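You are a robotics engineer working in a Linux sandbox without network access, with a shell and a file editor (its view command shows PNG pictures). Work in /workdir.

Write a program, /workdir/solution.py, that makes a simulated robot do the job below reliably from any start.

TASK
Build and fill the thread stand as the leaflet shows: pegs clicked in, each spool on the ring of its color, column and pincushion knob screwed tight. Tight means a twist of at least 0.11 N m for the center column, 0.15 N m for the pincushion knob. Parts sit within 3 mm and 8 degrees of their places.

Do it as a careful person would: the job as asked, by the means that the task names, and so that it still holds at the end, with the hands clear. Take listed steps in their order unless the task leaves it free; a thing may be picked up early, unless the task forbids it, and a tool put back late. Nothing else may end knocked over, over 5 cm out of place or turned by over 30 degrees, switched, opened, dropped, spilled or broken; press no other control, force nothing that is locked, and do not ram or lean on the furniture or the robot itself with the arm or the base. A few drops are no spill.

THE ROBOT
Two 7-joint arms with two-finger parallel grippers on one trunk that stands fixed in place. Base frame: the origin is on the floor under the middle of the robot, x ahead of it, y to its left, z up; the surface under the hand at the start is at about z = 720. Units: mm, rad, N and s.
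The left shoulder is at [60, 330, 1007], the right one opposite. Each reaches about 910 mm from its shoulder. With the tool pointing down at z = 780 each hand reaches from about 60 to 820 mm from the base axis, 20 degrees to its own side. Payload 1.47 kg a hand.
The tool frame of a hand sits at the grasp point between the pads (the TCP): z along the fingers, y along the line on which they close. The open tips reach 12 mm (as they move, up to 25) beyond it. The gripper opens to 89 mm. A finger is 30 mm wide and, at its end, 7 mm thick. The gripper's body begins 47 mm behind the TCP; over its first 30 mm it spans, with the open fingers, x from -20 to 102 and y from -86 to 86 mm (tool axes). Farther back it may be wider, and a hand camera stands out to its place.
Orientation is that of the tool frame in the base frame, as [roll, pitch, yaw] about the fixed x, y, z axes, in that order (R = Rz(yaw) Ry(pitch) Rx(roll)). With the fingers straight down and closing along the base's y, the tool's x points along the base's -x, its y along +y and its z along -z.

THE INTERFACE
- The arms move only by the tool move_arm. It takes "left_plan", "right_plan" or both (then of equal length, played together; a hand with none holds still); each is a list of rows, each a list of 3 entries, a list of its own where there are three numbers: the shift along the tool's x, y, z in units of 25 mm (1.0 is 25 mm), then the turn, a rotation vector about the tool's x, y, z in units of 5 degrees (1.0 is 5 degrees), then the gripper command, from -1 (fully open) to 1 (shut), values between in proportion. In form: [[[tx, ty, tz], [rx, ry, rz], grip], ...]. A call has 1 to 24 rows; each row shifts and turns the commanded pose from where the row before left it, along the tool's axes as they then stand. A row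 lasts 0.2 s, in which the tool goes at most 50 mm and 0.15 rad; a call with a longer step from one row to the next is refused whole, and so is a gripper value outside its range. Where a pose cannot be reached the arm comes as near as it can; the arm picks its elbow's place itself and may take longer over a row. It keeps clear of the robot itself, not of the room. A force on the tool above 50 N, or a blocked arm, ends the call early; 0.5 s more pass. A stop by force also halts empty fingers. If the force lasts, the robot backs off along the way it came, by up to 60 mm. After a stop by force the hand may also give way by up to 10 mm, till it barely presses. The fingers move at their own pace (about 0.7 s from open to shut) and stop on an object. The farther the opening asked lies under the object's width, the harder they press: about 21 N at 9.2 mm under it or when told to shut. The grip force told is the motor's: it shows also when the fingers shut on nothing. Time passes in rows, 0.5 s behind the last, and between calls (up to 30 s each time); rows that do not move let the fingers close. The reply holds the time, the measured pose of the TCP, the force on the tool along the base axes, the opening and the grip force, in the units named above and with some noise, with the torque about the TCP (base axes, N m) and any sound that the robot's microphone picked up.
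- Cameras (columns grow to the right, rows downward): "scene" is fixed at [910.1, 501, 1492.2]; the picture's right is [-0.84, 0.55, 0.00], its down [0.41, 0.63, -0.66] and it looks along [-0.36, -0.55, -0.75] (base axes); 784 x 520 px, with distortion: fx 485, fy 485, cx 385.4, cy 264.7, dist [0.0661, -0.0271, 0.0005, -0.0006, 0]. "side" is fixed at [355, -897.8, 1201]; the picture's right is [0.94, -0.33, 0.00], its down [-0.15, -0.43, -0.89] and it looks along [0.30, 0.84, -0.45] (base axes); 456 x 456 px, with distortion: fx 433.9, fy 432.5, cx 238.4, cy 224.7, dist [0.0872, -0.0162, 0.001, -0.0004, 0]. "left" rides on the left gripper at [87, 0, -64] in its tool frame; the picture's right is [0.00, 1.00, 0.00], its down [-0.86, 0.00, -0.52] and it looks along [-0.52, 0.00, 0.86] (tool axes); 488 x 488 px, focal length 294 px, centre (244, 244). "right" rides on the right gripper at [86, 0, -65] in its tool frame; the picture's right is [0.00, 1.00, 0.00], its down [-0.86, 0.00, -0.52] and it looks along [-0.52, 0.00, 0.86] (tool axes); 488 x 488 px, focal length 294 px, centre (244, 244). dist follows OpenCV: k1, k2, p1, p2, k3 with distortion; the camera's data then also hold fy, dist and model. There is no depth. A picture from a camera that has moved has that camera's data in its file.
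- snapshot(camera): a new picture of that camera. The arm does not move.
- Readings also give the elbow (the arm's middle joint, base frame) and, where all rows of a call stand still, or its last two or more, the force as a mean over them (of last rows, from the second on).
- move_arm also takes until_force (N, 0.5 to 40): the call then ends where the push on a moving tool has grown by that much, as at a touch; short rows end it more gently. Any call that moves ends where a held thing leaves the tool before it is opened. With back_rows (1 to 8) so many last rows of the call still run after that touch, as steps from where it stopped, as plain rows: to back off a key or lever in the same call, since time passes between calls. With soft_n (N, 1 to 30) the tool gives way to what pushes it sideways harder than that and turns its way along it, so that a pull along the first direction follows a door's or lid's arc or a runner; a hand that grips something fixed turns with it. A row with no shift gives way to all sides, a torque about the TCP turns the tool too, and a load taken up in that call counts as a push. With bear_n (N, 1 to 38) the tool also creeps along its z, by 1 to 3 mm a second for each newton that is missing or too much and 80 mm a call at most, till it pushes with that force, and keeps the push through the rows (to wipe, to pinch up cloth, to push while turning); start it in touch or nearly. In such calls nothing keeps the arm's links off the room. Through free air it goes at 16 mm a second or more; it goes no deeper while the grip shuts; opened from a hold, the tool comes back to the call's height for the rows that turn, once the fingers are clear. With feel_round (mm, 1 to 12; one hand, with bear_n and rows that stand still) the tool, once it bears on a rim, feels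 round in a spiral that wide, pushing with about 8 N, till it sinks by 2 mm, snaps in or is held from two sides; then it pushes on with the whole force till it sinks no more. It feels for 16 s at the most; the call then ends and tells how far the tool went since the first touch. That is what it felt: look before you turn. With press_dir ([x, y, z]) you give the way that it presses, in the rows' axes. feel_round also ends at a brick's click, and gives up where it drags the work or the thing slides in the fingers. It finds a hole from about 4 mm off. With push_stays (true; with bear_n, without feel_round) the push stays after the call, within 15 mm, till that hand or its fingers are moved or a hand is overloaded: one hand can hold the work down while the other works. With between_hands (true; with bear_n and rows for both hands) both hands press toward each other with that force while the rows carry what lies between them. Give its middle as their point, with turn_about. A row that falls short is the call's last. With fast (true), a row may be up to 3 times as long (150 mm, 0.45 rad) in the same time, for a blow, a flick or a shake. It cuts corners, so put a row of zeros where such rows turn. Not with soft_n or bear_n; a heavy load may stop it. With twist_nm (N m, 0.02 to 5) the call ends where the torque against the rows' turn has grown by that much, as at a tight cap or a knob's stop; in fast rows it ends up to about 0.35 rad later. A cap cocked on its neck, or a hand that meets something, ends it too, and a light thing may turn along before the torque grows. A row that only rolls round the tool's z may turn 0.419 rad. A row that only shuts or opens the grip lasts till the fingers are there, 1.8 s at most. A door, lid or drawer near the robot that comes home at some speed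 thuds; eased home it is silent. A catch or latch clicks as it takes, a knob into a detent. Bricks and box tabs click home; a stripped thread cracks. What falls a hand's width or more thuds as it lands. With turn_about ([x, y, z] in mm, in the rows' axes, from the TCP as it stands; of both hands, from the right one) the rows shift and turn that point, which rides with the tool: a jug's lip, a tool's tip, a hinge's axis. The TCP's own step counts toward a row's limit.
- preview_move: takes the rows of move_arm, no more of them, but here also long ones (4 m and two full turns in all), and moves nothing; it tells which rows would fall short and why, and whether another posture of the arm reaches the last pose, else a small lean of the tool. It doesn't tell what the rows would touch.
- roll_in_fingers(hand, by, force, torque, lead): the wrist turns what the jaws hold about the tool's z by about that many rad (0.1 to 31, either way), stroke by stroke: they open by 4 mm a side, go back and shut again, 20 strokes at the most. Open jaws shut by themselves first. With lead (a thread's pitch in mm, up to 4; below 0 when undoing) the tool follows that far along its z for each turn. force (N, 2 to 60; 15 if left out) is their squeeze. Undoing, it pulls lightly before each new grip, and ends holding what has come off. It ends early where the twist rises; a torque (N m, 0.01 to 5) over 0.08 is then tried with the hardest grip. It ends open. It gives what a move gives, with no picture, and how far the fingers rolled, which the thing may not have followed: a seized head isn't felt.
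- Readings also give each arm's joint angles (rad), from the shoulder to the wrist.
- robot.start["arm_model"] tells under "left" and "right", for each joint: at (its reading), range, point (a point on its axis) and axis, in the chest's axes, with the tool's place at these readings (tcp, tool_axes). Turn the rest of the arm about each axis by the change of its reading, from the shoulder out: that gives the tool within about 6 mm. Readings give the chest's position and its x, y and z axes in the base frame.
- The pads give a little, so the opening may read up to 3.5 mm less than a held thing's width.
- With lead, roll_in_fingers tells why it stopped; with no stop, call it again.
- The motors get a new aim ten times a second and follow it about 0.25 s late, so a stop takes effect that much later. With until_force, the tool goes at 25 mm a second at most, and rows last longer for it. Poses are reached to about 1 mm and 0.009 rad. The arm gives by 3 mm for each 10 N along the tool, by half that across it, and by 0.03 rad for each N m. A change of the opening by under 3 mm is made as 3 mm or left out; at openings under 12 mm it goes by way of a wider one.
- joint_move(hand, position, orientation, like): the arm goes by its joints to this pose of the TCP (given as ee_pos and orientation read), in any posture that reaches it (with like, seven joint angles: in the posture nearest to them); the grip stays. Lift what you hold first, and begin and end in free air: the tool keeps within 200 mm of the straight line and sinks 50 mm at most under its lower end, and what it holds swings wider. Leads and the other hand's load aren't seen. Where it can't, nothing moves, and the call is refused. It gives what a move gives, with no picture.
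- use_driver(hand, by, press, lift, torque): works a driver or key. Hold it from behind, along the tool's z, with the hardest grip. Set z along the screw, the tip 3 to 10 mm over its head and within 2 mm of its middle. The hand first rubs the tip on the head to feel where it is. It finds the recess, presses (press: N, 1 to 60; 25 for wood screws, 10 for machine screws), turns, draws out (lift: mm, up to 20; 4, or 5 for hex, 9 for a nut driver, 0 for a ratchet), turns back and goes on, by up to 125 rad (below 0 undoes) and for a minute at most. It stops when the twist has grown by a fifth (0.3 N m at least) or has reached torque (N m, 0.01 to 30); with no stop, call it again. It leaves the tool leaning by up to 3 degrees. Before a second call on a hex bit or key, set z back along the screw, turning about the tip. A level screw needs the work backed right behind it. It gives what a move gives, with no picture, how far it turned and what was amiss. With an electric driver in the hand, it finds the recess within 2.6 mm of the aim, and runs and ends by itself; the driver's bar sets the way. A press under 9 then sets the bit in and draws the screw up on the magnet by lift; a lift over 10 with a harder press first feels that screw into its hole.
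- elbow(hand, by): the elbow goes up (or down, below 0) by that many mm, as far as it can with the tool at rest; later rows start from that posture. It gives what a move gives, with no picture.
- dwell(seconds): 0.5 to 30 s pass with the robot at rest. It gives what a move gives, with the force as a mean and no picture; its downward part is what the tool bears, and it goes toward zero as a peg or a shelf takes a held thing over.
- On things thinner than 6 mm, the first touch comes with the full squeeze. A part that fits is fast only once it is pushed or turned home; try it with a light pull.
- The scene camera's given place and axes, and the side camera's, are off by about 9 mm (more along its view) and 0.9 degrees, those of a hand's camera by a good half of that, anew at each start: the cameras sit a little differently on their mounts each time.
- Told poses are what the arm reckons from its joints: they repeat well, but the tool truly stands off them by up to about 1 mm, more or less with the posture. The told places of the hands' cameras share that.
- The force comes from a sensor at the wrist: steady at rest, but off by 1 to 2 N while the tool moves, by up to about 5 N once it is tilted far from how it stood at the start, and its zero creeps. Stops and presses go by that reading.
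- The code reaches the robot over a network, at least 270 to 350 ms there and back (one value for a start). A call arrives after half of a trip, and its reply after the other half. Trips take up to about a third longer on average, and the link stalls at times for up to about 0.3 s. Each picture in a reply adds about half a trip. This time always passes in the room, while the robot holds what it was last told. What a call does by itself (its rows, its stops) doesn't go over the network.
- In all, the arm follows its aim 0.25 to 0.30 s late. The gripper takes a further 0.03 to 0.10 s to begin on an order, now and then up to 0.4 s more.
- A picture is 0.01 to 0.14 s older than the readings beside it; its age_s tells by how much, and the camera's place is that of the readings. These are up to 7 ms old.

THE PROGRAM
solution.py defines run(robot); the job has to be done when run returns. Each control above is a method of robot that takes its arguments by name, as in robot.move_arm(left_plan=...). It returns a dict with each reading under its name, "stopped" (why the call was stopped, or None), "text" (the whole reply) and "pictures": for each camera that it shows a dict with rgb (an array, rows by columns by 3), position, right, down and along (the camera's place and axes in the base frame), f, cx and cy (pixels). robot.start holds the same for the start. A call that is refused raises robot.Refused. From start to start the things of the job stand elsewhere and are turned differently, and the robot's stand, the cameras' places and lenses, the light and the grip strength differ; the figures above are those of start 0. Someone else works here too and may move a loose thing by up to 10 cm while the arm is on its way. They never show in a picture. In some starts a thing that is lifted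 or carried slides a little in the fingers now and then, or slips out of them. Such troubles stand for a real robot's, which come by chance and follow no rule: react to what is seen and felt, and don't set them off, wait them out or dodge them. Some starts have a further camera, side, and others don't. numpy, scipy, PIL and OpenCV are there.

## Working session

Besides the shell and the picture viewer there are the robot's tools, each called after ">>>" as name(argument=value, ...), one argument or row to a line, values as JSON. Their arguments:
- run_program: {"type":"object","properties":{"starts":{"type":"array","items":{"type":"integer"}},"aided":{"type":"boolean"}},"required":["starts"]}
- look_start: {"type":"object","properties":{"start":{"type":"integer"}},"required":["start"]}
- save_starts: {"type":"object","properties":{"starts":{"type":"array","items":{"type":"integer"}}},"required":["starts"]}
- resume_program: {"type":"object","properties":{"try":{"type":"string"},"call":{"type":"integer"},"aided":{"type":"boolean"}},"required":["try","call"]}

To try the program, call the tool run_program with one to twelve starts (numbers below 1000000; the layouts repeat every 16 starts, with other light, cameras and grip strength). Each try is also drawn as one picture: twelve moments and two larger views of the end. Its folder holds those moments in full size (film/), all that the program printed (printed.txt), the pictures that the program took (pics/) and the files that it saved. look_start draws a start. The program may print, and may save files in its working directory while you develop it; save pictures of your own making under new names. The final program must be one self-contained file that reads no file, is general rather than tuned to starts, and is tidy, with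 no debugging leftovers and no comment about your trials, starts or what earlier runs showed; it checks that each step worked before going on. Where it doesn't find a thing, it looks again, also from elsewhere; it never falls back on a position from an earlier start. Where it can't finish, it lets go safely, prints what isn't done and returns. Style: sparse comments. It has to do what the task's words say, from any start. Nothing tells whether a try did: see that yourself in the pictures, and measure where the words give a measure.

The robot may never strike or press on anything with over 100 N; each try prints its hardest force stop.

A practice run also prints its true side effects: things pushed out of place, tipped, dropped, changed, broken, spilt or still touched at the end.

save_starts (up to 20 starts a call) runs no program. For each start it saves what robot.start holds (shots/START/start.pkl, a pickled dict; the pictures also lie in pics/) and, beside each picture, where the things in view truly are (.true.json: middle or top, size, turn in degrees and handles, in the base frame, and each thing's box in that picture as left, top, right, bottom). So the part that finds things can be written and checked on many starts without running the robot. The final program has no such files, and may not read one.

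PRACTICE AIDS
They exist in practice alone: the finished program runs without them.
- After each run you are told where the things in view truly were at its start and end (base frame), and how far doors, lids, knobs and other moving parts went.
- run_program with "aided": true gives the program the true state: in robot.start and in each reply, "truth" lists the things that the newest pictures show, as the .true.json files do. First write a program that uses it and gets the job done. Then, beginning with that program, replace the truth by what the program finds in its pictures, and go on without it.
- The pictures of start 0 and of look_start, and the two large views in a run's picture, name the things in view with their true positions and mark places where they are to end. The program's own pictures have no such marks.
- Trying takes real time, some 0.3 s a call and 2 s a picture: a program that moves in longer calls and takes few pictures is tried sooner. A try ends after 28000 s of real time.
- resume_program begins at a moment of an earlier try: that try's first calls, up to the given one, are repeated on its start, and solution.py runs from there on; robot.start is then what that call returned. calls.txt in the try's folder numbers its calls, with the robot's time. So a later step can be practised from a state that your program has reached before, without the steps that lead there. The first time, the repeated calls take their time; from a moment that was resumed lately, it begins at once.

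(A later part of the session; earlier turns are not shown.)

```bash
cd /workdir; cat src/g_job.py | head -620
```

```text
# ---------------------------------------------------------------- handling loose parts

EASY_POSTURE = [0.3, 0.0, -0.2, 2.0, 0.0, 1.1]
SMALL_PITCHES = [[0], [-5, 5], [-10, 10], [-15, 15], [-21, 21]]
WIDE_PITCHES = [[-28, 28, -36, 36], [-45, 45, 55, 62, 70, 78], [85]]
LYING_PITCHES = [[-90, 90], [-75, 75], [-60, 60], [-45, 45]]


class Handler:
    """Finds parts, picks them up and sets them down, with one arm at work at a time."""

    def __init__(self, robot):
        self.robot = robot
        self.arms = [Arm(robot, "right"), Arm(robot, "left")]
        self.world = self.plan = None

    # ---- moving about

    @staticmethod
    def home(arm):
        return arm.facing([500, 560 * arm.side, 920], 1.5)

    def park(self, arm):
        if np.linalg.norm(arm.pose.p - self.home(arm).p) > 30:
            self.travel(arm, self.home(arm))

    def make_way(self, arm):
        for other in self.arms:
            if other is not arm:
                self.park(other)

    def take_up_posture(self, arm, pose):
        angles = Rotation.from_matrix(pose.R).as_euler("xyz")
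        try:
            arm.read(self.robot.joint_move(hand=arm.name, position=pose.p.tolist(), orientation=angles.tolist(),
                                           like=EASY_POSTURE + [arm.winding(pose) - 3.0]))
        except self.robot.Refused:
            log("joint_move refused")  # dbg
            arm.go(pose)

    def untangle(self, arm):
        """Goes up and home, into a posture that leaves all joints room."""
        log("untangle", arm.joints)  # dbg
        arm.move(arm.drawn_in(arm.aim.shifted(UP * max(975 - arm.aim.p[2], 0))))
        self.take_up_posture(arm, self.home(arm))

    def travel(self, arm, goal, opening=None):
        for _ in range(2):
            held = arm.held and arm.held.model
            waypoints = route(arm, Room(self.world, arm.held), arm.aim, goal, max(arm.width, opening or 0), held, arm.hold)
            if arm.move(*waypoints, opening=opening, rest=1):
                return
            if arm.reply["stopped"]:
                break
            self.untangle(arm)
        raise Setback(f"the {arm.name} arm didn't get there")

    # ---- looking

    @staticmethod
    def survey_poses(arm, turn):
        spots = [(470, 430), (660, 400), (660, 110), (470, 110)]
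        if turn % 2:
            return [arm.drawn_in(arm.facing([x + 30, (y - 60) * arm.side, 950], 1.7)) for x, y in spots]
        return [arm.facing([x, y * arm.side, 985], 0.35, -0.15 * (x > 600)) for x, y in spots]

    def get_bearings(self):
        """Calibrates both hand cameras on the base's rings and maps the table."""
        for arm in self.arms:
            self.take_up_posture(arm, self.survey_poses(arm, 0)[0])
        seen = []
        for arm in self.arms:
            for turn in range(3):
                shots = []
                for pose in self.survey_poses(arm, turn):
                    arm.go(pose, opening=FULL_OPEN, rest=1)
                    shots.append(arm.snapshot())
                arm.white = mat_shade([picture["rgb"] for picture, _, _ in shots])
                views = [View(*shot, arm.mount, arm.white) for shot in shots if arm.white is not None]
                for view in views: log_view(arm, view)  # dbg
                result = self.calibrate(arm, views)
                if result:
                    break
            else:
                raise Trouble("the base isn't to be seen")
            arm.mount, base = result
            log("mount", arm.mount.round(3), base.p.round(2), base.yaw)  # dbg
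            for view in views:
                view.correct(arm.mount)
            seen += views
            arm.go(self.home(arm))
        world = self.world = World(base, seen)
        world.holders = [pose for pose, _ in world.search(RACKED_PEG, seen, world.things(), 6)]
        world.parts = [Part(PEG, pose) for pose in world.holders + [None] * (6 - len(world.holders))]
        world.parts += [Part(model) for model in [*SPOOLS.values(), KNOB, COLUMN, TIER] + [BOBBIN] * 4]
        self.find_missing(seen)

    @staticmethod
    def calibrate(arm, views):
        z = TABLE_GUESS + MAT_THICKNESS + BASE_HEIGHT
        base, rings = max((spot_rings(view, z) for view in views), key=lambda sight: len(sight[1]), default=(0, {}))
        if not rings:
            return None
        views = list(views)
        for distance, winding, pitch in [(190, 0.35, -0.3), (230, 1.0, 0), (190, 1.7, 0), (200, 2.4, 0.1),
                                         (190, 3.1, 0.35)]:
            pose = arm.facing(base.p, winding, pitch)
            pose = pose.shifted(BASE_HEIGHT * UP - pose.R @ (LENS + distance * np.array([-0.52, 0, 0.86])))
            arm.go(arm.drawn_in(pose.shifted(UP * max(base.p[2] + 115 - pose.p[2], 0))), rest=1)
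            views.append(arm.look())
        return calibrate(views, z)

    def find_missing(self, views, near=None):
        for model in dict.fromkeys(part.model for part in self.world.parts if part.pose is None):
            missing = [part for part in self.world.parts if part.pose is None and part.model is model]
            found = self.world.search(model, views, self.world.things(), len(missing), near)
            for part, (pose, _) in zip(missing, found):
                part.pose, part.inspected = pose, False
                log("found", part.name, pose(model.middle).round(1), round(np.degrees(pose.tilt)), round(_, 2))  # dbg

    def survey(self, turn):
        views = []
        for arm in self.arms:
            self.make_way(arm)
            for pose in self.survey_poses(arm, turn):
                self.travel(arm, pose, FULL_OPEN)
                views.append(arm.look())
        self.find_missing(views)

    def look_at(self, arm, point, like, earlier=(), opening=None, distance=125):
        """A view of the point with the tool turned much like the given pose, from a side not seen from yet."""
        room, held = Room(self.world, arm.held).around(point, 450), arm.held and arm.held.model
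        width = max(arm.width if opening is None else opening, 0)
        sights = [unit(view.camera.p - point) for view in earlier]
        others = [thing for thing in self.world.things(arm.held) if np.linalg.norm(thing[1].local(point)[:2]) > 5]
        options = []
        for turn, pitch, x, back in itertools.product((0, 0.6, -0.6, 1.3, -1.3, 2.2, -2.2), (0, 0.25, -0.25, 0.5, -0.5),
                                                      (75, 45, 15), (0, 35, 80)):
            R = rot(UP * turn) @ like.R @ rot([0, pitch, 0])
            pose = Pose(point - R @ [x, 0, LENS[2] + distance + back], R)
            sight = unit(pose(LENS) - point)
            cost = 0.5 * abs(turn) + 1.5 * abs(pitch) + back / 100 + 1.5 * between(sight, UP) * (not sights)
            cost += sum(5 * max(0.55 - between(sight, other), 0) for other in sights)
            if R[2, 2] < -0.6 and sight[2] > 0.6 and arm.reaches(pose) and (x > 40 or not held):
                options.append((cost, pose))
        for _, pose in sorted(options, key=lambda option: option[0]):
            if room.clearance(pose, width, held, arm.hold) > 9 and not any(
                    model.hides(at.local(point[None]), at.local(pose(LENS)))[0] for model, at in others):
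                self.travel(arm, pose, opening)
                return arm.look()
        raise Setback("there is no place to look from")

    def look_for(self, part, arm, spot):
        """Searches round the spot for a part that has gone astray."""
        part.pose, views = None, []
        point = np.r_[spot[:2], self.world.ground(spot) + 10]
        like = arm.facing(point, np.clip(arm.winding(arm.pose), 0.8, 5))
        for _ in range(2):
            views.append(self.look_at(arm, point, like, views, FULL_OPEN, 200))
        self.find_missing(views, point)

    def measure(self, part, views):
        """Updates a loose part from close views, the newest last. False if it isn't near where it was."""
        model, others, holder = part.model, self.world.things(part), self.world.holder_of(part.pose)
        if model is PEG and holder:
            others = [thing for thing in others if thing[1] is not holder]
            pose, score = track(RACKED_PEG, part.pose, views, [5, 5, 0.3, 0.006, 0.006, 0.1], others, grid(5))
        else:
            pose, score = self.world.settle(model, part.pose, views, others)
            if model is KNOB or score < 0.45:
                pose, score = max([(pose, score)] + self.world.search(model, views, others, 1, part.centre, 5),
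                                  key=lambda hit: hit[1])
        newest = match(model, pose, views[-1:], others=others)[0]
        log("measure", part.name, pose(model.middle).round(1), "moved", (pose(model.middle) - part.centre).round(1), "tilt", round(np.degrees(pose.tilt), 1), round(score, 2), round(newest, 2))  # dbg
        if min(score, newest) < 0.25:
            return False
        part.pose, part.inspected = pose, True
        return True

    # ---- picking up

    def ways(self, part, goal, depth):
        """Plans that take the part to the goal, then plans that bring it where it is easier to take."""
        model, world = part.model, self.world
        if min(pose.tilt for pose in either_way_up(part)) < (0.05 if part.inspected else 0.12):
            pitches = SMALL_PITCHES[:1 if model in (COLUMN, KNOB) else 4 if model.height < 30 else 5]
            yield from ((plan, True) for plan in plans(self.arms, world, part, [goal], pitches, 12, depth + 5))
        spots = free_spots(world, part, self.arms, goal.p)
        stands = world.empty_holders() if model is PEG else [standing(spot, part.pose.yaw) for spot in spots]
        yield from ((plan, False) for plan in plans(self.arms, world, part, stands, SMALL_PITCHES + WIDE_PITCHES, 10))
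        if part.pose.tilt > 0.5:
            lying = rest_poses(model)[1:]
            rests = [pose.shifted(spot) for spot in spots[:2] for pose in lying[::max(len(lying) // 6, 1)]]
            yield from ((plan, False) for plan in plans(self.arms, world, part, rests, LYING_PITCHES, 7))

    def choose(self, parts, goal, depth):
        for part in parts:
            for plan, final in self.ways(part, goal, depth):
                arm = plan.arm
                self.make_way(arm)
                if abs(arm.joints[2]) > 1.3:
                    self.untangle(arm)
                log("plan", part.name, arm.name, "final" * final, "pitch", round(np.degrees(plan.grasp.pitch)), "w", plan.grasp.zone.width, "depth", round(plan.grasp.depth, 1), "open", plan.opening, arm.coords(plan.pick).round(1), arm.coords(plan.place).round(1))  # dbg
                if arm.could(plan.pick.shifted(60 * UP), plan.pick, plan.place.shifted(30 * UP), plan.place):
                    self.plan = plan
                    return part, final
        raise Trouble(f"there is no way to take the {parts[0].name}")

    def pick(self, part, final):
        plan = self.plan
        arm, zone = plan.arm, plan.grasp.zone
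        part.pose = plan.start
        point = part.pose(UP * zone.height)
        like = plan.pick if plan.pick.axis[2] < -0.8 else plan.pick.turned(0.5 * swing(plan.pick.axis, -UP), point)
        views = [self.look_at(arm, point, like, opening=max(plan.opening, 60))]
        self.follow(part, views)
        dip = ((plan.pick(UP * tip_reach(zone.width)) - part.pose(part.model.hull)) @ plan.pick.axis).max()
        self.travel(arm, plan.pick.shifted(-plan.pick.axis * min(dip + 12, 45)))
        self.follow(part, views + [arm.look()])
        if final and part.pose.tilt > 0.05:
            raise Setback(f"the {part.name} stands askew")
        arm.go(plan.pick.shifted(-plan.pick.axis * min(dip + 6, 40)), opening=plan.opening, rest=2)
        if not arm.move(plan.pick, until_force=6):
            log("early touch", arm.pose.local(plan.pick.p).round(1))  # dbg
            if np.linalg.norm(arm.pose.p - plan.pick.p) > 2.5:
                self.give_up_pick(part)
            arm.go(arm.pose.shifted(-1.5 * arm.pose.axis))
        arm.grip(0)
        log("gripped", arm.width, arm.pose.local(part.pose(UP * zone.height)).round(1))  # dbg
        if not self.holding():
            self.give_up_pick(part)
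        hold = arm.pose.inverse() @ part.pose
        gripped = hold(UP * zone.height)
        arm.hold = hold.turned(swing(hold.axis, unit(hold.axis * [1, 0, 1])), gripped).shifted([0, -gripped[1], 0])
        arm.held, part.misses = part, ()
        spindle = part.pose.local(Room(self.world, part).points)
        lift = 8 + spindle[(np.hypot(*spindle[:, :2].T) < 5) & (spindle[:, 2] < 70), 2].max(initial=16)
        arm.move(arm.aim.shifted(UP * lift), shift=12)
        if not self.holding():
            raise Setback(f"the {part.name} slipped out")

    def follow(self, part, views):
        """Fits the pick to where the views show the part."""
        plan, model = self.plan, part.model
        if not self.measure(part, views):
            spot, part.pose = part.centre, None
            self.find_missing(views[-1:], spot)
            if part.pose is None:
                self.look_for(part, plan.arm, spot)
            raise Setback(f"the {part.name} wasn't where it had been seen")
        if between(part.pose.axis, plan.start.axis) > 0.07 or np.linalg.norm(part.centre - plan.start(model.middle)) > 12:
            raise Setback(f"the {part.name} lay otherwise than it had seemed")
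        frame = plan.start if model is TIER else part.pose
        spin = (frame.inverse() @ plan.pick @ plan.grasp.tool(0).inverse()).yaw
        plan.start, plan.pick = part.pose, part.pose @ plan.grasp.tool(spin)
        lacking = 0.9 - Room(self.world, part).headroom(plan.pick, plan.grasp.zone.width)
        plan.pick = plan.pick.shifted(-plan.pick.axis * max(lacking, 0))

    def give_up_pick(self, part):
        part.misses += (self.plan.pick,)
        self.let_go(self.plan.opening, -40 * self.plan.pick.axis)
        raise Setback(f"the fingers missed the {part.name}")

    def holding(self):
        return 0.7 * self.plan.grasp.zone.width < self.plan.arm.width < self.plan.grasp.zone.width + 3

    def check_hold(self, views):
        """Measures how the part sits in the fingers, in which it may have slid."""
        arm = self.plan.arm
        if not self.holding():
            raise Setback(f"the {arm.held.name} slipped out")
        model, views = arm.held.model, [view.from_tool() for view in views]
        still = refine(model, arm.hold, views, [1, 1, 0.1, 0.015, 0.005, 0.02])
        slides = (np.arange(3, 26)[:, None, None] * (-UP @ arm.pose.R * [1, 0, 1]) + grid(1)).reshape(-1, 3)
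        slid, score = track(model, arm.hold, views[-1:], [1.5, 1, 2, 0.015, 0.06, 0.02], (), slides)
        log("in hand", (still.p - arm.hold.p).round(1), (still.axis - arm.hold.axis).round(3), match(model, still, views[-1:]).round(2), "slid", (slid.p - arm.hold.p).round(1), (slid.axis - arm.hold.axis).round(2), round(score, 2))  # dbg
        arm.hold = slid if score > match(model, still, views[-1:])[0] + 0.15 else still

    # ---- setting down

    def placing(self, goal, place):
        """The tool pose near the given one that puts the held part at the goal."""
        arm = self.plan.arm
        held = place @ arm.hold
        place = place.turned(swing(held.axis, goal.axis), held.p)
        if arm.held.model is TIER:
            place = place.turned(UP * wrap(goal.yaw - held.yaw, np.pi / 2), held.p)
        return place.shifted(goal.p - held.p)

    def let_go(self, opening, way):
        arm = self.plan.arm
        arm.grip(opening)
        arm.held = arm.hold = None
        arm.move(arm.aim.shifted(way), shift=20, rest=1)

    def set_down(self, goal, place):
        arm, zone = self.plan.arm, self.plan.grasp.zone
        part = arm.held
        depth = HOLDER.height if part.model is PEG and goal.tilt < 0.5 else 0
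        self.travel(arm, self.placing(goal, place).shifted((depth + 22) * UP))
        self.check_hold([arm.look()])
        place = self.placing(goal, place)
        arm.go(place.shifted((depth + 6) * UP), rest=1)
        arm.tare()
        arm.sink(place.p[2] - 6)
        if depth and arm.pose.p[2] > place.p[2] + 10:
            arm.feel()
        log("set down", (arm.pose.p - place.p).round(1))  # dbg
        part.pose = goal.shifted((arm.pose.p - place.p) * [1, 1, 0])
        self.let_go(release_opening(zone) + 4, 40 * UP)

    def free_hand(self):
        """Puts back what a setback has left in the hand, or looks for it if it has fallen."""
        arm = self.plan and self.plan.arm
        if arm and arm.held:
            arm.move(rest=3)
            if self.holding():
                self.set_down(self.plan.start, self.plan.pick)
            else:
                part, spot = arm.held, arm.pose(arm.hold(arm.held.model.middle))
                part.pose = None
                self.let_go(self.plan.opening, 20 * UP)
                self.look_for(part, arm, spot)


# ---------------------------------------------------------------- building the stand

TWIST = 0.21
SCREW_SQUEEZE = {COLUMN: 10, KNOB: 7}
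LEVEL = [4, 4, 0.1, 1e-4, 1e-4, 0.1]
KNOB_GRASP_HEIGHT = 136.0


@dataclass(eq=False)
class Seat:
    """Where a part belongs: a pose on the base or the tier, which it reaches by sliding down over some depth."""
    name: str
    model: Model
    offset: Pose
    depth: float
    carrier: object = None
    part: Part = None


def leaflet_steps():
    shoulder = BASE_HEIGHT + COLUMN_SHOULDER
    rod = COLUMN.height - COLUMN_SHOULDER
    tier = Seat("bobbin tier", TIER, standing(UP * shoulder, np.radians(15)), rod)
    return [
        Seat("center column", COLUMN, standing(UP * BASE_HEIGHT), STUD_TOP - BASE_HEIGHT),
        *[Seat(f"peg at {color}", PEG, standing(at - UP * PEG_DEPTH), PEG_DEPTH) for color, at in RINGS.items()],
        *[Seat(f"{color} spool", SPOOLS[color], standing(at), PEG.height - PEG_DEPTH) for color, at in RINGS.items()],
        tier,
        *[Seat(f"bobbin {i + 1}", BOBBIN, standing(at), PIN_TOP - DISC, tier) for i, at in enumerate(PINS)],
        Seat("pincushion knob", KNOB, standing(UP * HUB_TOP), rod - HUB_TOP, tier),
    ]


class Builder(Handler):
    """Brings each part to its seat and makes it fast there."""

    def seat_pose(self, seat):
        return (seat.carrier.part.pose if seat.carrier else self.world.base) @ seat.offset

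    def locate(self, model, pose, views, reach):
        """The pose of the base or the tier, which may have been pushed or turned; None if the views don't show it."""
        arm = self.plan.arm
        others = [thing for thing in self.world.things(arm.held) if thing[1] is not pose]
        others += [(arm.held.model, arm.pose @ arm.hold)] if arm.held else []
        found, score = track(model, pose, views, LEVEL, others, grid(3))
        for radius, enough in ((6, 0.55), (reach, 0.35)):
            if score < enough:
                wider = track(model, pose, views, LEVEL, others, grid(radius, 1 + radius / 60), np.arange(-0.5, 0.5, 0.04))
                log("wider", radius, round(score, 2), round(wider[1], 2))  # dbg
                found, score = max((found, score), wider, key=lambda hit: hit[1])
        log("carrier", model.kind, found.p.round(1), round(np.degrees(found.yaw), 1), round(score, 2))  # dbg
        return standing([*found.p[:2], pose.p[2]], found.yaw) if score > 0.3 else None

    def measure_base(self, views):
        pose = self.locate(BASE, self.world.base, views, 105)
        if pose:
            self.world.move_base(pose)
        return bool(pose)

    def measure_tier(self, tier, views):
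        pose = self.locate(TIER, tier.pose, views, 12)
        if pose:
            tier.pose = pose
            for part in self.world.parts:
                if part.seat and part.seat.carrier:
                    part.pose = self.seat_pose(part.seat)
        return bool(pose)

    def measure_carrier(self, seat, views):
        if not seat.carrier:
            return self.measure_base(views)
        tier = seat.carrier.part
        return self.measure_tier(tier, views) or self.measure_base(views) and self.measure_tier(tier, views)

    def line_up(self, seat):
        """Brings the held part just over the mouth of its seat."""
        plan, mouth = self.plan, UP * seat.depth
        arm, views = plan.arm, []
        for _ in range(3):
            views.append(self.look_at(arm, self.seat_pose(seat)(mouth), plan.place, views))
            if self.measure_carrier(seat, views[-1:]):
                break
        else:
            raise Setback("the stand isn't where it was")
        views = views[-1:]
        if np.linalg.norm(self.seat_pose(seat).p - plan.goal.p) > 8:
            plan.goal = self.seat_pose(seat)
            room = Room(self.world, arm.held).around(plan.goal.p)
            plan.place = best_place(arm, room, seat.model, plan.goal, plan.grasp, arm.winding(plan.place), seat.depth + 5)[1]
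            if plan.place is None:
                raise Setback("the stand has moved out of this grasp's reach")
        self.check_hold(views)
        self.travel(arm, self.placing(self.seat_pose(seat), plan.place).shifted(mouth + 9 * UP))
        views.append(arm.look())
        self.check_hold(views)
        if not self.measure_carrier(seat, views):
            raise Setback("the stand has moved")
        plan.goal = self.seat_pose(seat)
        plan.place = self.placing(plan.goal, plan.place)
        if seat.model in SCREW_SQUEEZE and (between(plan.place.axis, -UP) > 0.04 or abs(arm.hold.p[0]) > 3.5):
            raise Setback(f"the {seat.name} sits askew in the fingers")
        arm.go(plan.place.shifted(mouth + 3 * UP), rest=1)
        arm.fine(plan.place.shifted(mouth + 3 * UP))
        arm.tare()

    def slide_on(self, seat):
        """Lowers the held part into its seat, feeling for the way in; False if there was none."""
        arm, place, over = self.plan.arm, self.plan.place, self.plan.arm.aim

        def entered():
            log("at", (arm.pose.p - place.p).round(1), round(arm.load, 1))  # dbg
            return arm.pose.p[2] - place.p[2] < seat.depth - 3.5

        entered()  # dbg
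        if seat.model is BOBBIN:
            # The tier turns too easily for a search that rubs on its pins.
            for aside in [np.zeros(3)] + [1.2 * heading(i * np.pi / 3) for i in range(6)]:
                if aside.any():
                    arm.go(arm.aim.shifted(3 * UP), over.shifted(aside), rest=1)
                arm.sink(place.p[2] - 1.5, 2)
                if entered():
                    return True
            return False
        arm.sink(place.p[2] - 2, 4)
        if not entered():
            return arm.feel() | entered()
        if seat.depth > 20 and arm.pose.p[2] > place.p[2] + 2:
            arm.sink(place.p[2] - 2)
            entered()  # dbg
        return True

    def screw(self, seat):
        arm = self.plan.arm
        for _ in range(6):
            arm.read(self.robot.roll_in_fingers(hand=arm.name, by=31, force=SCREW_SQUEEZE[seat.model], torque=0.05,
                                                lead=1.0))
            arm.opening = arm.width
            if arm.reply["stopped"]:
                if self.tighten(seat):
                    return
                arm.grip(release_opening(self.plan.grasp.zone))
        raise Trouble(f"the {seat.name} doesn't come tight")

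    def tighten(self, seat):
        """Turns on by small steps, pressing the base onto the mat so that it doesn't turn along."""
        arm = self.plan.arm
        arm.unwind(1.5 * arm.side)
        dev_peek(self, seat)  # dbg
        arm.tare()
        arm.grip(0)
        arm.push(6, arm.pose.p)
        for _ in range(7):
            if arm.twist > TWIST - 0.015:
                break
            arm.roll(np.clip((TWIST - arm.twist) / 0.7, 0.04, 0.2), 0.07)
        tight = arm.twist > TWIST - 0.035
        log("twist", round(arm.twist, 2), round(arm.load, 1))  # dbg
        arm.ease()
        return tight

    def draw_near(self):
        """Slides the base a little toward the shoulder if the knob's seat would be out of easy reach."""
        arm = self.plan.arm
        excess = arm.stretch(arm.facing(self.world.base.p + KNOB_GRASP_HEIGHT * UP, 1.5)) - MAX_STRETCH + 4
        if excess > 0:
            shift = -excess * heading(arm.bearing(arm.pose))
            arm.move(arm.aim.shifted(shift), shift=3, rest=1)
            self.world.move_base(self.world.base.shifted(shift))

    def press_in(self, top):
        """Presses on a peg's top with the shut fingers."""
        arm = self.plan.arm
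        over = arm.aim.shifted(top + 14 * UP - arm.aim(UP * tip_reach(0)))
        arm.go(over, opening=0, rest=4)
        arm.fine(over)
        arm.tare()
        arm.sink(over.p[2] - 16)
        arm.push(26, over.p)
        arm.ease()
        arm.go(over.shifted(12 * UP), opening=30, rest=2)

    def seated(self, part, seat):
        """Looks whether the part sits in its seat, from a second and third side if in doubt."""
        arm, model = self.plan.arm, seat.model
        views = [arm.look()]
        for more in (True, True, False):
            self.measure_carrier(seat, views)
            goal = self.seat_pose(seat)
            part.pose, score = track(model, goal, views, [0.5, 0.5, 2, 0.005, 0.005, 0.1], self.world.things(part),
                                     np.arange(-1, seat.depth + 3)[:, None] * UP)
            turn = wrap(part.pose.yaw - goal.yaw) * (model is TIER)
            log("placed", seat.name, (part.pose.p - goal.p).round(1), round(np.degrees(turn), 1), round(score, 2))  # dbg
            if score > 0.35 and np.linalg.norm(part.pose.p - goal.p) < 2.5 and abs(turn) < 0.09:
                return True
            if more:
                with suppress(Setback):
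                    views.append(self.look_at(arm, goal(UP * model.height), arm.aim, views, 60))
        return False

    def fit(self, part, seat):
        plan, model = self.plan, seat.model
        arm, clicks = plan.arm, plan.arm.clicks
        for _ in range(3):
            self.line_up(seat)
            if self.slide_on(seat):
                break
            arm.go(arm.aim.shifted(12 * UP))
        else:
            raise Setback(f"the {part.name} doesn't go on")
        if model in SCREW_SQUEEZE:
            arm.held, part.pose = None, plan.goal
            self.screw(seat)
            if model is COLUMN:
                self.draw_near()
        elif model is PEG and arm.clicks == clicks:
            arm.push(12, plan.place.p)
            log("pushed", (arm.pose.p - plan.place.p).round(1), round(arm.load, 1), arm.clicks - clicks)  # dbg
            arm.ease()
        part.pose = self.seat_pose(seat)
        top = part.pose(UP * model.height)
        self.let_go(release_opening(plan.grasp.zone), UP * (top - arm.pose(UP * tip_reach(arm.width)) + 25))
        if model is PEG and arm.clicks == clicks:
            self.press_in(top)
        if not (model is PEG and arm.clicks > clicks or self.seated(part, seat)):
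            raise (Trouble if model in SCREW_SQUEEZE else Setback)(f"the {part.name} isn't in its place")
        part.pose, part.seat, seat.part = self.seat_pose(seat), seat, part

    def candidates(self, seat):
        """The loose parts that suit the seat, the handiest first."""
        loose = [part for part in self.world.parts if part.model is seat.model and not part.seat]
        for turn in range(1, 4):
            if any(part.pose for part in loose):
                side = (self.seat_pose(seat).p - self.world.base.p)[1]
                offsets = {part: (part.centre - self.world.base.p)[1] for part in loose if part.pose}
                return sorted(offsets, key=lambda part: (len(part.misses), offsets[part] * side < 0, abs(offsets[part])))
            self.survey(turn)
        raise Trouble(f"no {loose[0].name} is to be found")

    def fill(self, seat):
        for _ in range(12):
            try:
                self.free_hand()
                part, final = self.choose(self.candidates(seat), self.seat_pose(seat), seat.depth)
                self.pick(part, final)
                if final:
                    self.fit(part, seat)
                    return
                self.set_down(self.plan.goal, self.plan.place)
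            except Setback as setback:
                print(f"{seat.name}: {setback}")
                log("SETBACK", setback)  # dbg
        raise Trouble("it failed too often")

    def clear_hands(self):
        for arm in self.arms:
            try:
                self.free_hand()
                arm.grip(max(arm.width + 6, 13))
                self.park(arm) if self.world else arm.go(self.home(arm))
            except Setback as setback:
                print(setback)


def run(robot):
    builder, seats = Builder(robot), leaflet_steps()
    try:
        builder.get_bearings()
        for seat in seats:
            log("=====", seat.name)  # dbg
            if dev_skip(seat): continue  # dbg
            builder.fill(seat)
    except (Trouble, Setback, robot.Refused) as trouble:
        print(f"Stopped: {trouble}.")
        log_error()  # dbg
    except Exception: log_error()  # dbg
    builder.clear_hands()
    undone = [seat.name for seat in seats if not seat.part]
    print("Not done: " + ", ".join(undone) if undone else "The thread stand is built and filled.")
```

```bash
cd /workdir; cat src/e_arm.py src/f_plan.py
```

```text
# ---------------------------------------------------------------- the arms

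FULL_OPEN = 89.0
DOWN = np.diag([-1.0, 1.0, -1.0])
LENS = np.array([87.0, 0.0, -64.0])
WRIST_BACK, WRIST_OFFSET, MAX_STRETCH, FULL_STRETCH = 247.0, 76.0, 639.0, 646.0
ROW_SHIFT, ROW_TURN, MAX_ROWS = 47.0, 0.145, 24
SAG, SPREAD = 0.9, 0.3  # mm that the outstretched arm gives upward and outward for each newton of push


class Setback(Exception):
    """Something didn't work out, but can be tried again."""


class Trouble(Exception):
    """The job can't go on."""


def tool_pose(coords):
    """Coords are the TCP's place, its yaw, and its lean about the base's x and y."""
    return Pose(np.array(coords[:3], float), rot([*coords[4:], 0]) @ rot(UP * coords[3]) @ DOWN)


def row(start, end, opening):
    turn = Rotation.from_matrix(start.R.T @ end.R).as_rotvec(degrees=True)
    return [(start.local(end.p) / 25).tolist(), (turn / 5).tolist(), float(np.clip(1 - 2 * opening / FULL_OPEN, -1, 1))]


class Arm:
    def __init__(self, robot, name):
        self.robot, self.name, self.side = robot, name, 1 if name == "left" else -1
        self.shoulder = np.array(robot.start["chest position"]) + [60, 330 * self.side, 0]
        self.opening = FULL_OPEN
        self.mount, self.white = np.zeros(6), None
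        self.held = self.hold = None
        self.clicks = 0
        self.read(robot.start)
        self.tare()

    def read(self, reply, trust=0.0):
        """Takes in the readings. Trust is the weight of the reckoned aim against the measured pose."""
        self.reply = reply
        self.pose = Pose(np.array(reply[f"{self.name}_ee_pos"], float),
                         Rotation.from_euler("xyz", reply[f"{self.name}_orientation"]).as_matrix())
        self.width = reply[f"{self.name}_gripper_width"]
        self.joints = reply[f"{self.name}_joint angles"]
        self.strain = np.array([reply[f"{self.name}_ft_force"][2], reply[f"{self.name}_wrist_torque"][2]])
        self.clicks += bool(re.search("heard:.*(snap|click)", reply.get("text", "")))
        if trust:
            miss = Rotation.from_matrix(self.aim.R @ self.pose.R.T).as_rotvec()
            self.aim = Pose(self.pose.p + np.clip(trust * (self.aim.p - self.pose.p), -0.7, 0.7),
                            rot(trust * miss) @ self.pose.R)
        else:
            self.aim = self.pose
        log_reply(self, reply)  # dbg

    def tare(self):
        self.zero = self.strain

    @property
    def load(self):
        return (self.strain - self.zero)[0]

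    @property
    def twist(self):
        return (self.strain - self.zero)[1]

    def wrist(self, pose):
        return pose.p - WRIST_BACK * pose.axis - self.shoulder

    def bearing(self, pose):
        x, y, _ = self.wrist(pose)
        return np.arctan2(y, x)

    def winding(self, pose):
        """How far the last joint is turned from its end stop, at which the camera faces the shoulder."""
        x = rot(swing(pose.axis, -UP)) @ pose.R[:, 0]
        return (self.side * (np.arctan2(-x[1], -x[0]) - self.bearing(pose)) + 0.1) % (2 * np.pi) - 0.1

    def coords(self, pose):
        return np.r_[pose.p, self.bearing(pose) + self.side * self.winding(pose), swing(-UP, pose.axis)[:2]]

    def stretch(self, pose):
        wrist = self.wrist(pose)
        along = wrist @ pose.axis
        return np.hypot(along, np.linalg.norm(wrist - along * pose.axis) - WRIST_OFFSET)

    def reaches(self, pose, limit=MAX_STRETCH):
        margin = 0.25 + 0.5 * between(pose.axis, -UP)
        return (self.stretch(pose) < limit and np.linalg.norm(self.wrist(pose)[:2]) > 270
                and margin < self.winding(pose) < 5.9 - margin)

    def drawn_in(self, pose):
        while self.stretch(pose) > MAX_STRETCH - 2:
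            pose = pose.shifted(-3 * heading(self.bearing(pose)))
        return pose

    def facing(self, point, winding, pitch=0.0):
        """The tool pointing down at a place, with its camera tipped up by the pitch."""
        x, y, _ = np.array(point, float) - self.shoulder
        pose = tool_pose([*point, np.arctan2(y, x) + self.side * winding, 0, 0])
        return pose @ Pose(np.zeros(3), rot([0, pitch, 0]))

    def steps(self, start, waypoints, shift=ROW_SHIFT, turn=ROW_TURN):
        poses = [start]
        for goal in waypoints:
            a, b = self.coords(poses[-1]), self.coords(goal)
            angle = abs(b[3] - a[3]) + np.linalg.norm((b - a)[4:]) + 1e-6
            count = max(np.linalg.norm((b - a)[:3]) / shift, angle / turn)
            poses += [tool_pose(c) for c in np.linspace(a, b, int(np.ceil(count)) + 1)[1:]]
        return poses

    def move(self, *waypoints, opening=None, shift=ROW_SHIFT, rest=0, **options):
        """Goes through the waypoints; False if a touch or a limit ended that early."""
        self.opening = self.opening if opening is None else opening
        poses = self.steps(self.aim, waypoints, shift)
        poses += poses[-1:] * rest
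        for i in range(0, len(poses) - 1, MAX_ROWS):
            piece = poses[i:i + MAX_ROWS + 1]
            plan = [row(a, b, self.opening) for a, b in zip(piece, piece[1:])]
            reply = self.robot.move_arm(**{f"{self.name}_plan": plan}, **options)
            arrived = not reply["stopped"] and "out of reach" not in reply["text"]
            self.aim = piece[-1]
            self.read(reply, 0.7 * (arrived and "bear_n" not in options))
            if not arrived:
                return False
        return True

    def go(self, *waypoints, **options):
        if not self.move(*waypoints, **options):
            raise Setback(f"the {self.name} arm didn't get there")

    def grip(self, opening):
        self.move(opening=opening, rest=1)

    def fine(self, goal):
        """Takes out what is left of the sideways error."""
        for _ in range(2):
            miss = goal.p - self.pose.p
            if np.linalg.norm(miss[:2]) < 0.6:
                break
            self.go(self.aim.shifted(0.6 * miss), rest=1)

    def sink(self, z, pace=3.0):
        """Goes straight down to a height, or till it touches."""
        self.move(self.aim.shifted(UP * (z - self.aim.p[2])), until_force=3, shift=pace)

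    def feel(self):
        """Feels round for a hole; True if it found one."""
        self.move(rest=3, bear_n=9, feel_round=3.5, press_dir=(-UP @ self.aim.R).tolist())
        found = "it sank" in self.reply["text"]
        self.ease()
        return found

    def push(self, force, over):
        """Presses down till something clicks or the force is reached, and keeps the tool over the spot."""
        clicks = self.clicks
        for _ in range(4 + int(force / 3)):
            more = min(force - self.load, 4)
            if more < 0.8 or self.clicks > clicks:
                break
            inward = -0.7 * SPREAD * more * heading(self.bearing(self.pose))
            self.move(self.aim.shifted(inward - SAG * more * UP + 0.7 * (over - self.pose.p) * [1, 1, 0]), rest=1)

    def ease(self):
        """Takes the push off."""
        if self.load > 2:
            self.move(self.aim.shifted(self.load * (SAG * UP + 0.7 * SPREAD * heading(self.bearing(self.pose)))), rest=1)

    def roll(self, angle, pace=0.4):
        """Turns about the tool's own axis."""
        count = int(np.ceil(abs(angle) / pace))
        plan = [row(self.aim, self.aim @ standing([0, 0, 0], angle / count), self.opening) for _ in range(count)]
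        if plan:
            self.read(self.robot.move_arm(**{f"{self.name}_plan": plan}))

    def unwind(self, to):
        """Rolls until the last joint stands about at the given angle."""
        self.roll(self.side * (self.joints[6] - to))

    def could(self, *waypoints):
        poses = self.steps(self.aim, waypoints, 2000, 1.5)[:MAX_ROWS + 1]
        plan = [row(a, b, self.opening) for a, b in zip(poses, poses[1:])]
        try:
            text = self.robot.preview_move(**{f"{self.name}_plan": plan})["text"]
        except self.robot.Refused:
            return True
        log("preview", text)  # dbg
        return "fall short" not in text

    def snapshot(self):
        return self.robot.snapshot(camera=self.name)["pictures"][self.name], self.pose, self.width

    def look(self):
        view = View(*self.snapshot(), self.mount, self.white)
        log_view(self, view)  # dbg
        return view
# ---------------------------------------------------------------- grasps and paths

@dataclass
class Zone:
    """A stretch of a part's axis that the pads can hold, and where along it and how deep they best do so."""
    low: float
    high: float
    width: float
    height: float
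    depth: float


ZONES = {
    "column": [Zone(27, 66, 24, 52, 12), Zone(68, 93, 6, 84, 8)],
    "peg": [Zone(20, 66, 7, 54, 9)],
    "spool": [Zone(0, 44, 30, 32, 12)],
    "tier": [Zone(DISC, HUB_TOP, 23.8, 12, 4.2)],
    "bobbin": [Zone(0, 11.5, 20.6, 6, 4.2)],
    "knob": [Zone(17, 27, 42.6, 22, 10)],
}
SPINS = np.radians(np.arange(0, 360, 10))
BETWEEN_PINS = np.radians([45, 135, 225, 315])


@dataclass
class Grasp:
    zone: Zone
    pitch: float
    depth: float

    def tool(self, spin):
        """The tool's pose in the part's frame."""
        R = rot(UP * spin) @ DOWN @ rot([0, self.pitch, 0])
        # A short part is held near the pads' lower corner, where they reach farthest down its side.
        aside = np.clip(-35 * self.pitch, -7, 7) if self.zone.high - self.zone.low < 15 and abs(self.pitch) < 0.7 else 0
        return Pose(UP * self.zone.height - R @ [aside, 0, tip_reach(self.zone.width) - self.depth], R)

    def contact(self):
        """The length of the part's axis that lies between the pads."""
        x, _, z = self.tool(0).local(np.arange(self.zone.low, self.zone.high, 0.5)[:, None] * UP).T
        return 0.5 * ((np.abs(x) < 14) & (z < tip_reach(self.zone.width) - min(2, self.zone.width / 7))).sum()


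@dataclass
class Plan:
    arm: Arm
    grasp: Grasp
    start: Pose
    pick: Pose
    opening: float
    goal: Pose
    place: Pose


class Room:
    """Tells how much space the gripper has."""

    def __init__(self, world, *left_out):
        self.world = world
        self.points = np.vstack([pose(model.cloud) for model, pose in world.things(*left_out)] + [world.leaflet_points])

    def around(self, point, radius=330):
        nearby = copy.copy(self)
        nearby.points = self.points[np.linalg.norm(self.points - point, axis=1) < radius]
        return nearby

    def gaps(self, pose, opening, margin=1.0, points=None):
        boxes = np.vstack([finger_boxes(opening)[:4] + np.outer([-1, 1], [margin, margin, 0]),
                           BODY_BOXES + np.array([[-4], [4]])])
        q = pose.local(self.points if points is None else points)
        q[:, 1] = np.abs(q[:, 1])
        q = q[((q > boxes[:, 0].min(0) - 25) & (q < boxes[:, 1].max(0) + 25)).all(1)][:, None]
        outside = np.maximum(np.maximum(boxes[:, 0] - q, q - boxes[:, 1]), 0)
        return np.r_[np.sqrt((outside ** 2).sum(-1).min(1, initial=625)), 25]

    def headroom(self, pose, opening):
        fingers, body = pose(corners(finger_boxes(opening))), pose(corners(BODY_BOXES))
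        fingers = np.linspace(fingers[:, :4], fingers[:, 4:], 6)
        return min((fingers[..., 2] - self.world.ground(fingers, 3)).min(), body[..., 2].min() - self.world.mat_z - 8)

    def clearance(self, pose, opening, held=None, hold=None):
        gap = min(self.gaps(pose, opening).min(), self.headroom(pose, opening))
        if held:
            x, y, z = (pose @ hold).local(self.points).T
            beside, beyond = np.hypot(x, y) - held.radius, np.maximum(-z, z - held.height)
            gap = min(gap, np.hypot(np.maximum(beside, 0), np.maximum(beyond, 0)).min(initial=25),
                      (pose @ hold)(held.cloud)[:, 2].min() - self.world.mat_z)
        return gap

    def crowding(self, pose, opening, shut, ways, own):
        """A cost that grows as things come close to the gripper at and on its ways to the pose; inf at a clash."""
        if min(self.headroom(pose, opening), self.headroom(pose, shut)) < 0.9:
            return np.inf
        cost = 0
        for shift in [np.zeros(3)] + [way * distance for way in ways for distance in (12, 26, 45)]:
            gaps = self.gaps(pose.shifted(shift), opening)
            if gaps.min() < 1 or self.gaps(pose.shifted(shift), opening, 0, own).min() < 0.9:
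                return np.inf
            cost = max(cost, np.exp(-gaps.min() / 6) + 0.2 * np.log1p(np.exp(-gaps / 4).sum()))
        return cost


def release_opening(zone):
    return max(zone.width + 7, 13)


def spins_for(model):
    return BETWEEN_PINS if model is TIER else SPINS


def best_pick(arm, room, part, start, grasp):
    """The cost, tool pose and opening of the best way to take a part with this grasp."""
    best, own = (np.inf, None, None), start(part.model.cloud)
    for spin in spins_for(part.model):
        pose = start @ grasp.tool(spin)
        if pose.axis[2] > -0.45 or not (arm.reaches(pose) and arm.reaches(pose.shifted(20 * UP))):
            continue
        for spare in (14, 9, 6):
            opening = max(grasp.zone.width + spare, 12.5)
            cost = room.crowding(pose, opening, grasp.zone.width, [-pose.axis, UP], own)
            cost += 2 / spare + 0.04 * abs(arm.winding(pose) - 2) + 2 * abs(pose.R[2, 1]) * (start.tilt > 0.5)
            cost += sum(np.linalg.norm(pose(LENS) - miss(LENS)) < 40 for miss in part.misses)
            if cost < best[0]:
                best = cost, pose, opening
    return best


def best_place(arm, room, model, goal, grasp, winding, lift):
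    best, own = (np.inf, None), goal(model.cloud)
    limit = FULL_STRETCH if model in (COLUMN, KNOB) else MAX_STRETCH
    for spin in spins_for(model):
        pose = goal @ grasp.tool(spin)
        if abs(pose.R[2, 1]) < 0.1 and pose.axis[2] < -0.05 and arm.reaches(pose.shifted(lift * UP), limit):
            cost = room.crowding(pose, release_opening(grasp.zone), grasp.zone.width, [UP], own)
            cost += 0.05 * abs(arm.winding(pose) - winding) + max(arm.stretch(pose) - 600, 0) / 200
            if cost < best[0]:
                best = cost, pose
    return best


def either_way_up(part):
    """The poses that the part can be taken to have, as some have two like ends."""
    if part.model.kind in ("spool", "peg", "bobbin"):
        poses = [part.pose, part.pose @ Pose(UP * part.model.height, DOWN)]
        return [pose for pose in poses if pose.tilt < 2]
    return [part.pose]


def plans(arms, world, part, goals, pitches, least_contact, lift=25.0):
    """Ways to carry the part to one of the goals with one grasp, the likeliest first."""
    model, room = part.model, Room(world, part)
    near_start, near_goals = room.around(part.centre), [room.around(goal.p) for goal in goals]
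    for group in pitches:
        options = []
        for arm, zone, pitch, start in itertools.product(arms, ZONES[model.kind], group, either_way_up(part)):
            for depth in np.arange(zone.depth, -5, -max(zone.depth / 8, 0.8)):
                grasp = Grasp(zone, np.radians(pitch), depth)
                if grasp.contact() < min(least_contact, (zone.high - zone.low) * least_contact / 25):
                    break
                pick_cost, pick, opening = best_pick(arm, near_start, part, start, grasp)
                if pick is None:
                    continue
                places = [(*best_place(arm, near, model, goal, grasp, arm.winding(pick), lift), goal)
                          for goal, near in zip(goals, near_goals)]
                cost, place, goal = min(places, default=(0, None, None),
                                        key=lambda option: option[0] + np.linalg.norm(option[2].p - start.p) / 2000)
                if place is not None:
                    cost += pick_cost + 4 / grasp.contact() + 0.7 * (zone is not ZONES[model.kind][0])
                    cost += max(arm.stretch(pick) - 560, 0) / 300
                    options.append((cost, Plan(arm, grasp, start, pick, opening, goal, place)))
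                    break
        yield from (plan for _, plan in sorted(options, key=lambda option: option[0]))


def free_spots(world, part, arms, seat):
    """Roomy places on the mat from where a hand can take the part to its seat."""
    def distances(arm, points):
        return np.linalg.norm((points - arm.shoulder)[..., :2], axis=-1)

    points = Room(world, part).points[::3, :2]
    spots = world.mat(grid(460, 20))
    finishers = [arm for arm in arms if distances(arm, seat) < max(690, min(distances(a, seat) for a in arms) + 1)]
    spots = spots[(world.inside_mat(spots) > part.model.radius + 8)
                  & np.any([distances(arm, spots) < 680 for arm in finishers], 0)]
    space = np.linalg.norm(spots[:, None, :2] - points, axis=-1).min(1) - part.model.radius
    nearest = min(arms, key=lambda arm: distances(arm, part.centre))
    merit = np.minimum(space, 70) - np.abs(spots[:, 1] - seat[1]) / 12 - np.maximum(distances(nearest, spots) - 660, 0)
    chosen = []
    for i in np.argsort(-merit):
        if space[i] > 4 and len(chosen) < 4 and all(np.linalg.norm(spots[i] - spot) > 55 for spot in chosen):
            chosen.append(spots[i])
    return chosen


def route(arm, room, start, goal, opening, held=None, hold=None):
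    """Waypoints from the start to the goal that keep clear of things and within reach."""
    ends = [min(room.clearance(pose, opening, held, hold) - 0.5, 14) for pose in (start, goal)]

    def at(pose, z, back):
        return arm.drawn_in(Pose(np.r_[min(pose.p[0], max(pose.p[0] - back, 520)), pose.p[1], z], pose.R))

    def shortfall(waypoints):
        worst = 0
        for pose in arm.steps(start, waypoints, 18, 0.15)[1:]:
            wanted = min(14, *(gap + 0.15 * np.linalg.norm(pose.p - end.p) for gap, end in zip(ends, (start, goal))))
            worst = max(worst, wanted - room.clearance(pose, opening, held, hold), arm.stretch(pose) - FULL_STRETCH - 1)
            if worst > 15:
                break
        return worst

    top, tried = max(start.p[2], goal.p[2]), []
    options = [[goal]] + [[at(start, top + rise, back), at(goal, top + rise, back), goal]
                          for back in (0, 60, 130) for rise in (0, 30, 65, 110, 160) if top + rise < 1030]
    options += [[at(start, start.p[2] + 30, 0), at(start, z, 130), at(goal, z, 130), at(goal, goal.p[2] + 30, 0), goal]
                for z in (top + 50, 960)]
    for waypoints in options:
        tried.append((shortfall(waypoints), waypoints))
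        if tried[-1][0] <= 0:
            break
    log("route", round(min(option[0] for option in tried), 1), len(tried), arm.coords(goal).round(2))  # dbg
    return min(tried, key=lambda option: option[0])[1]
```

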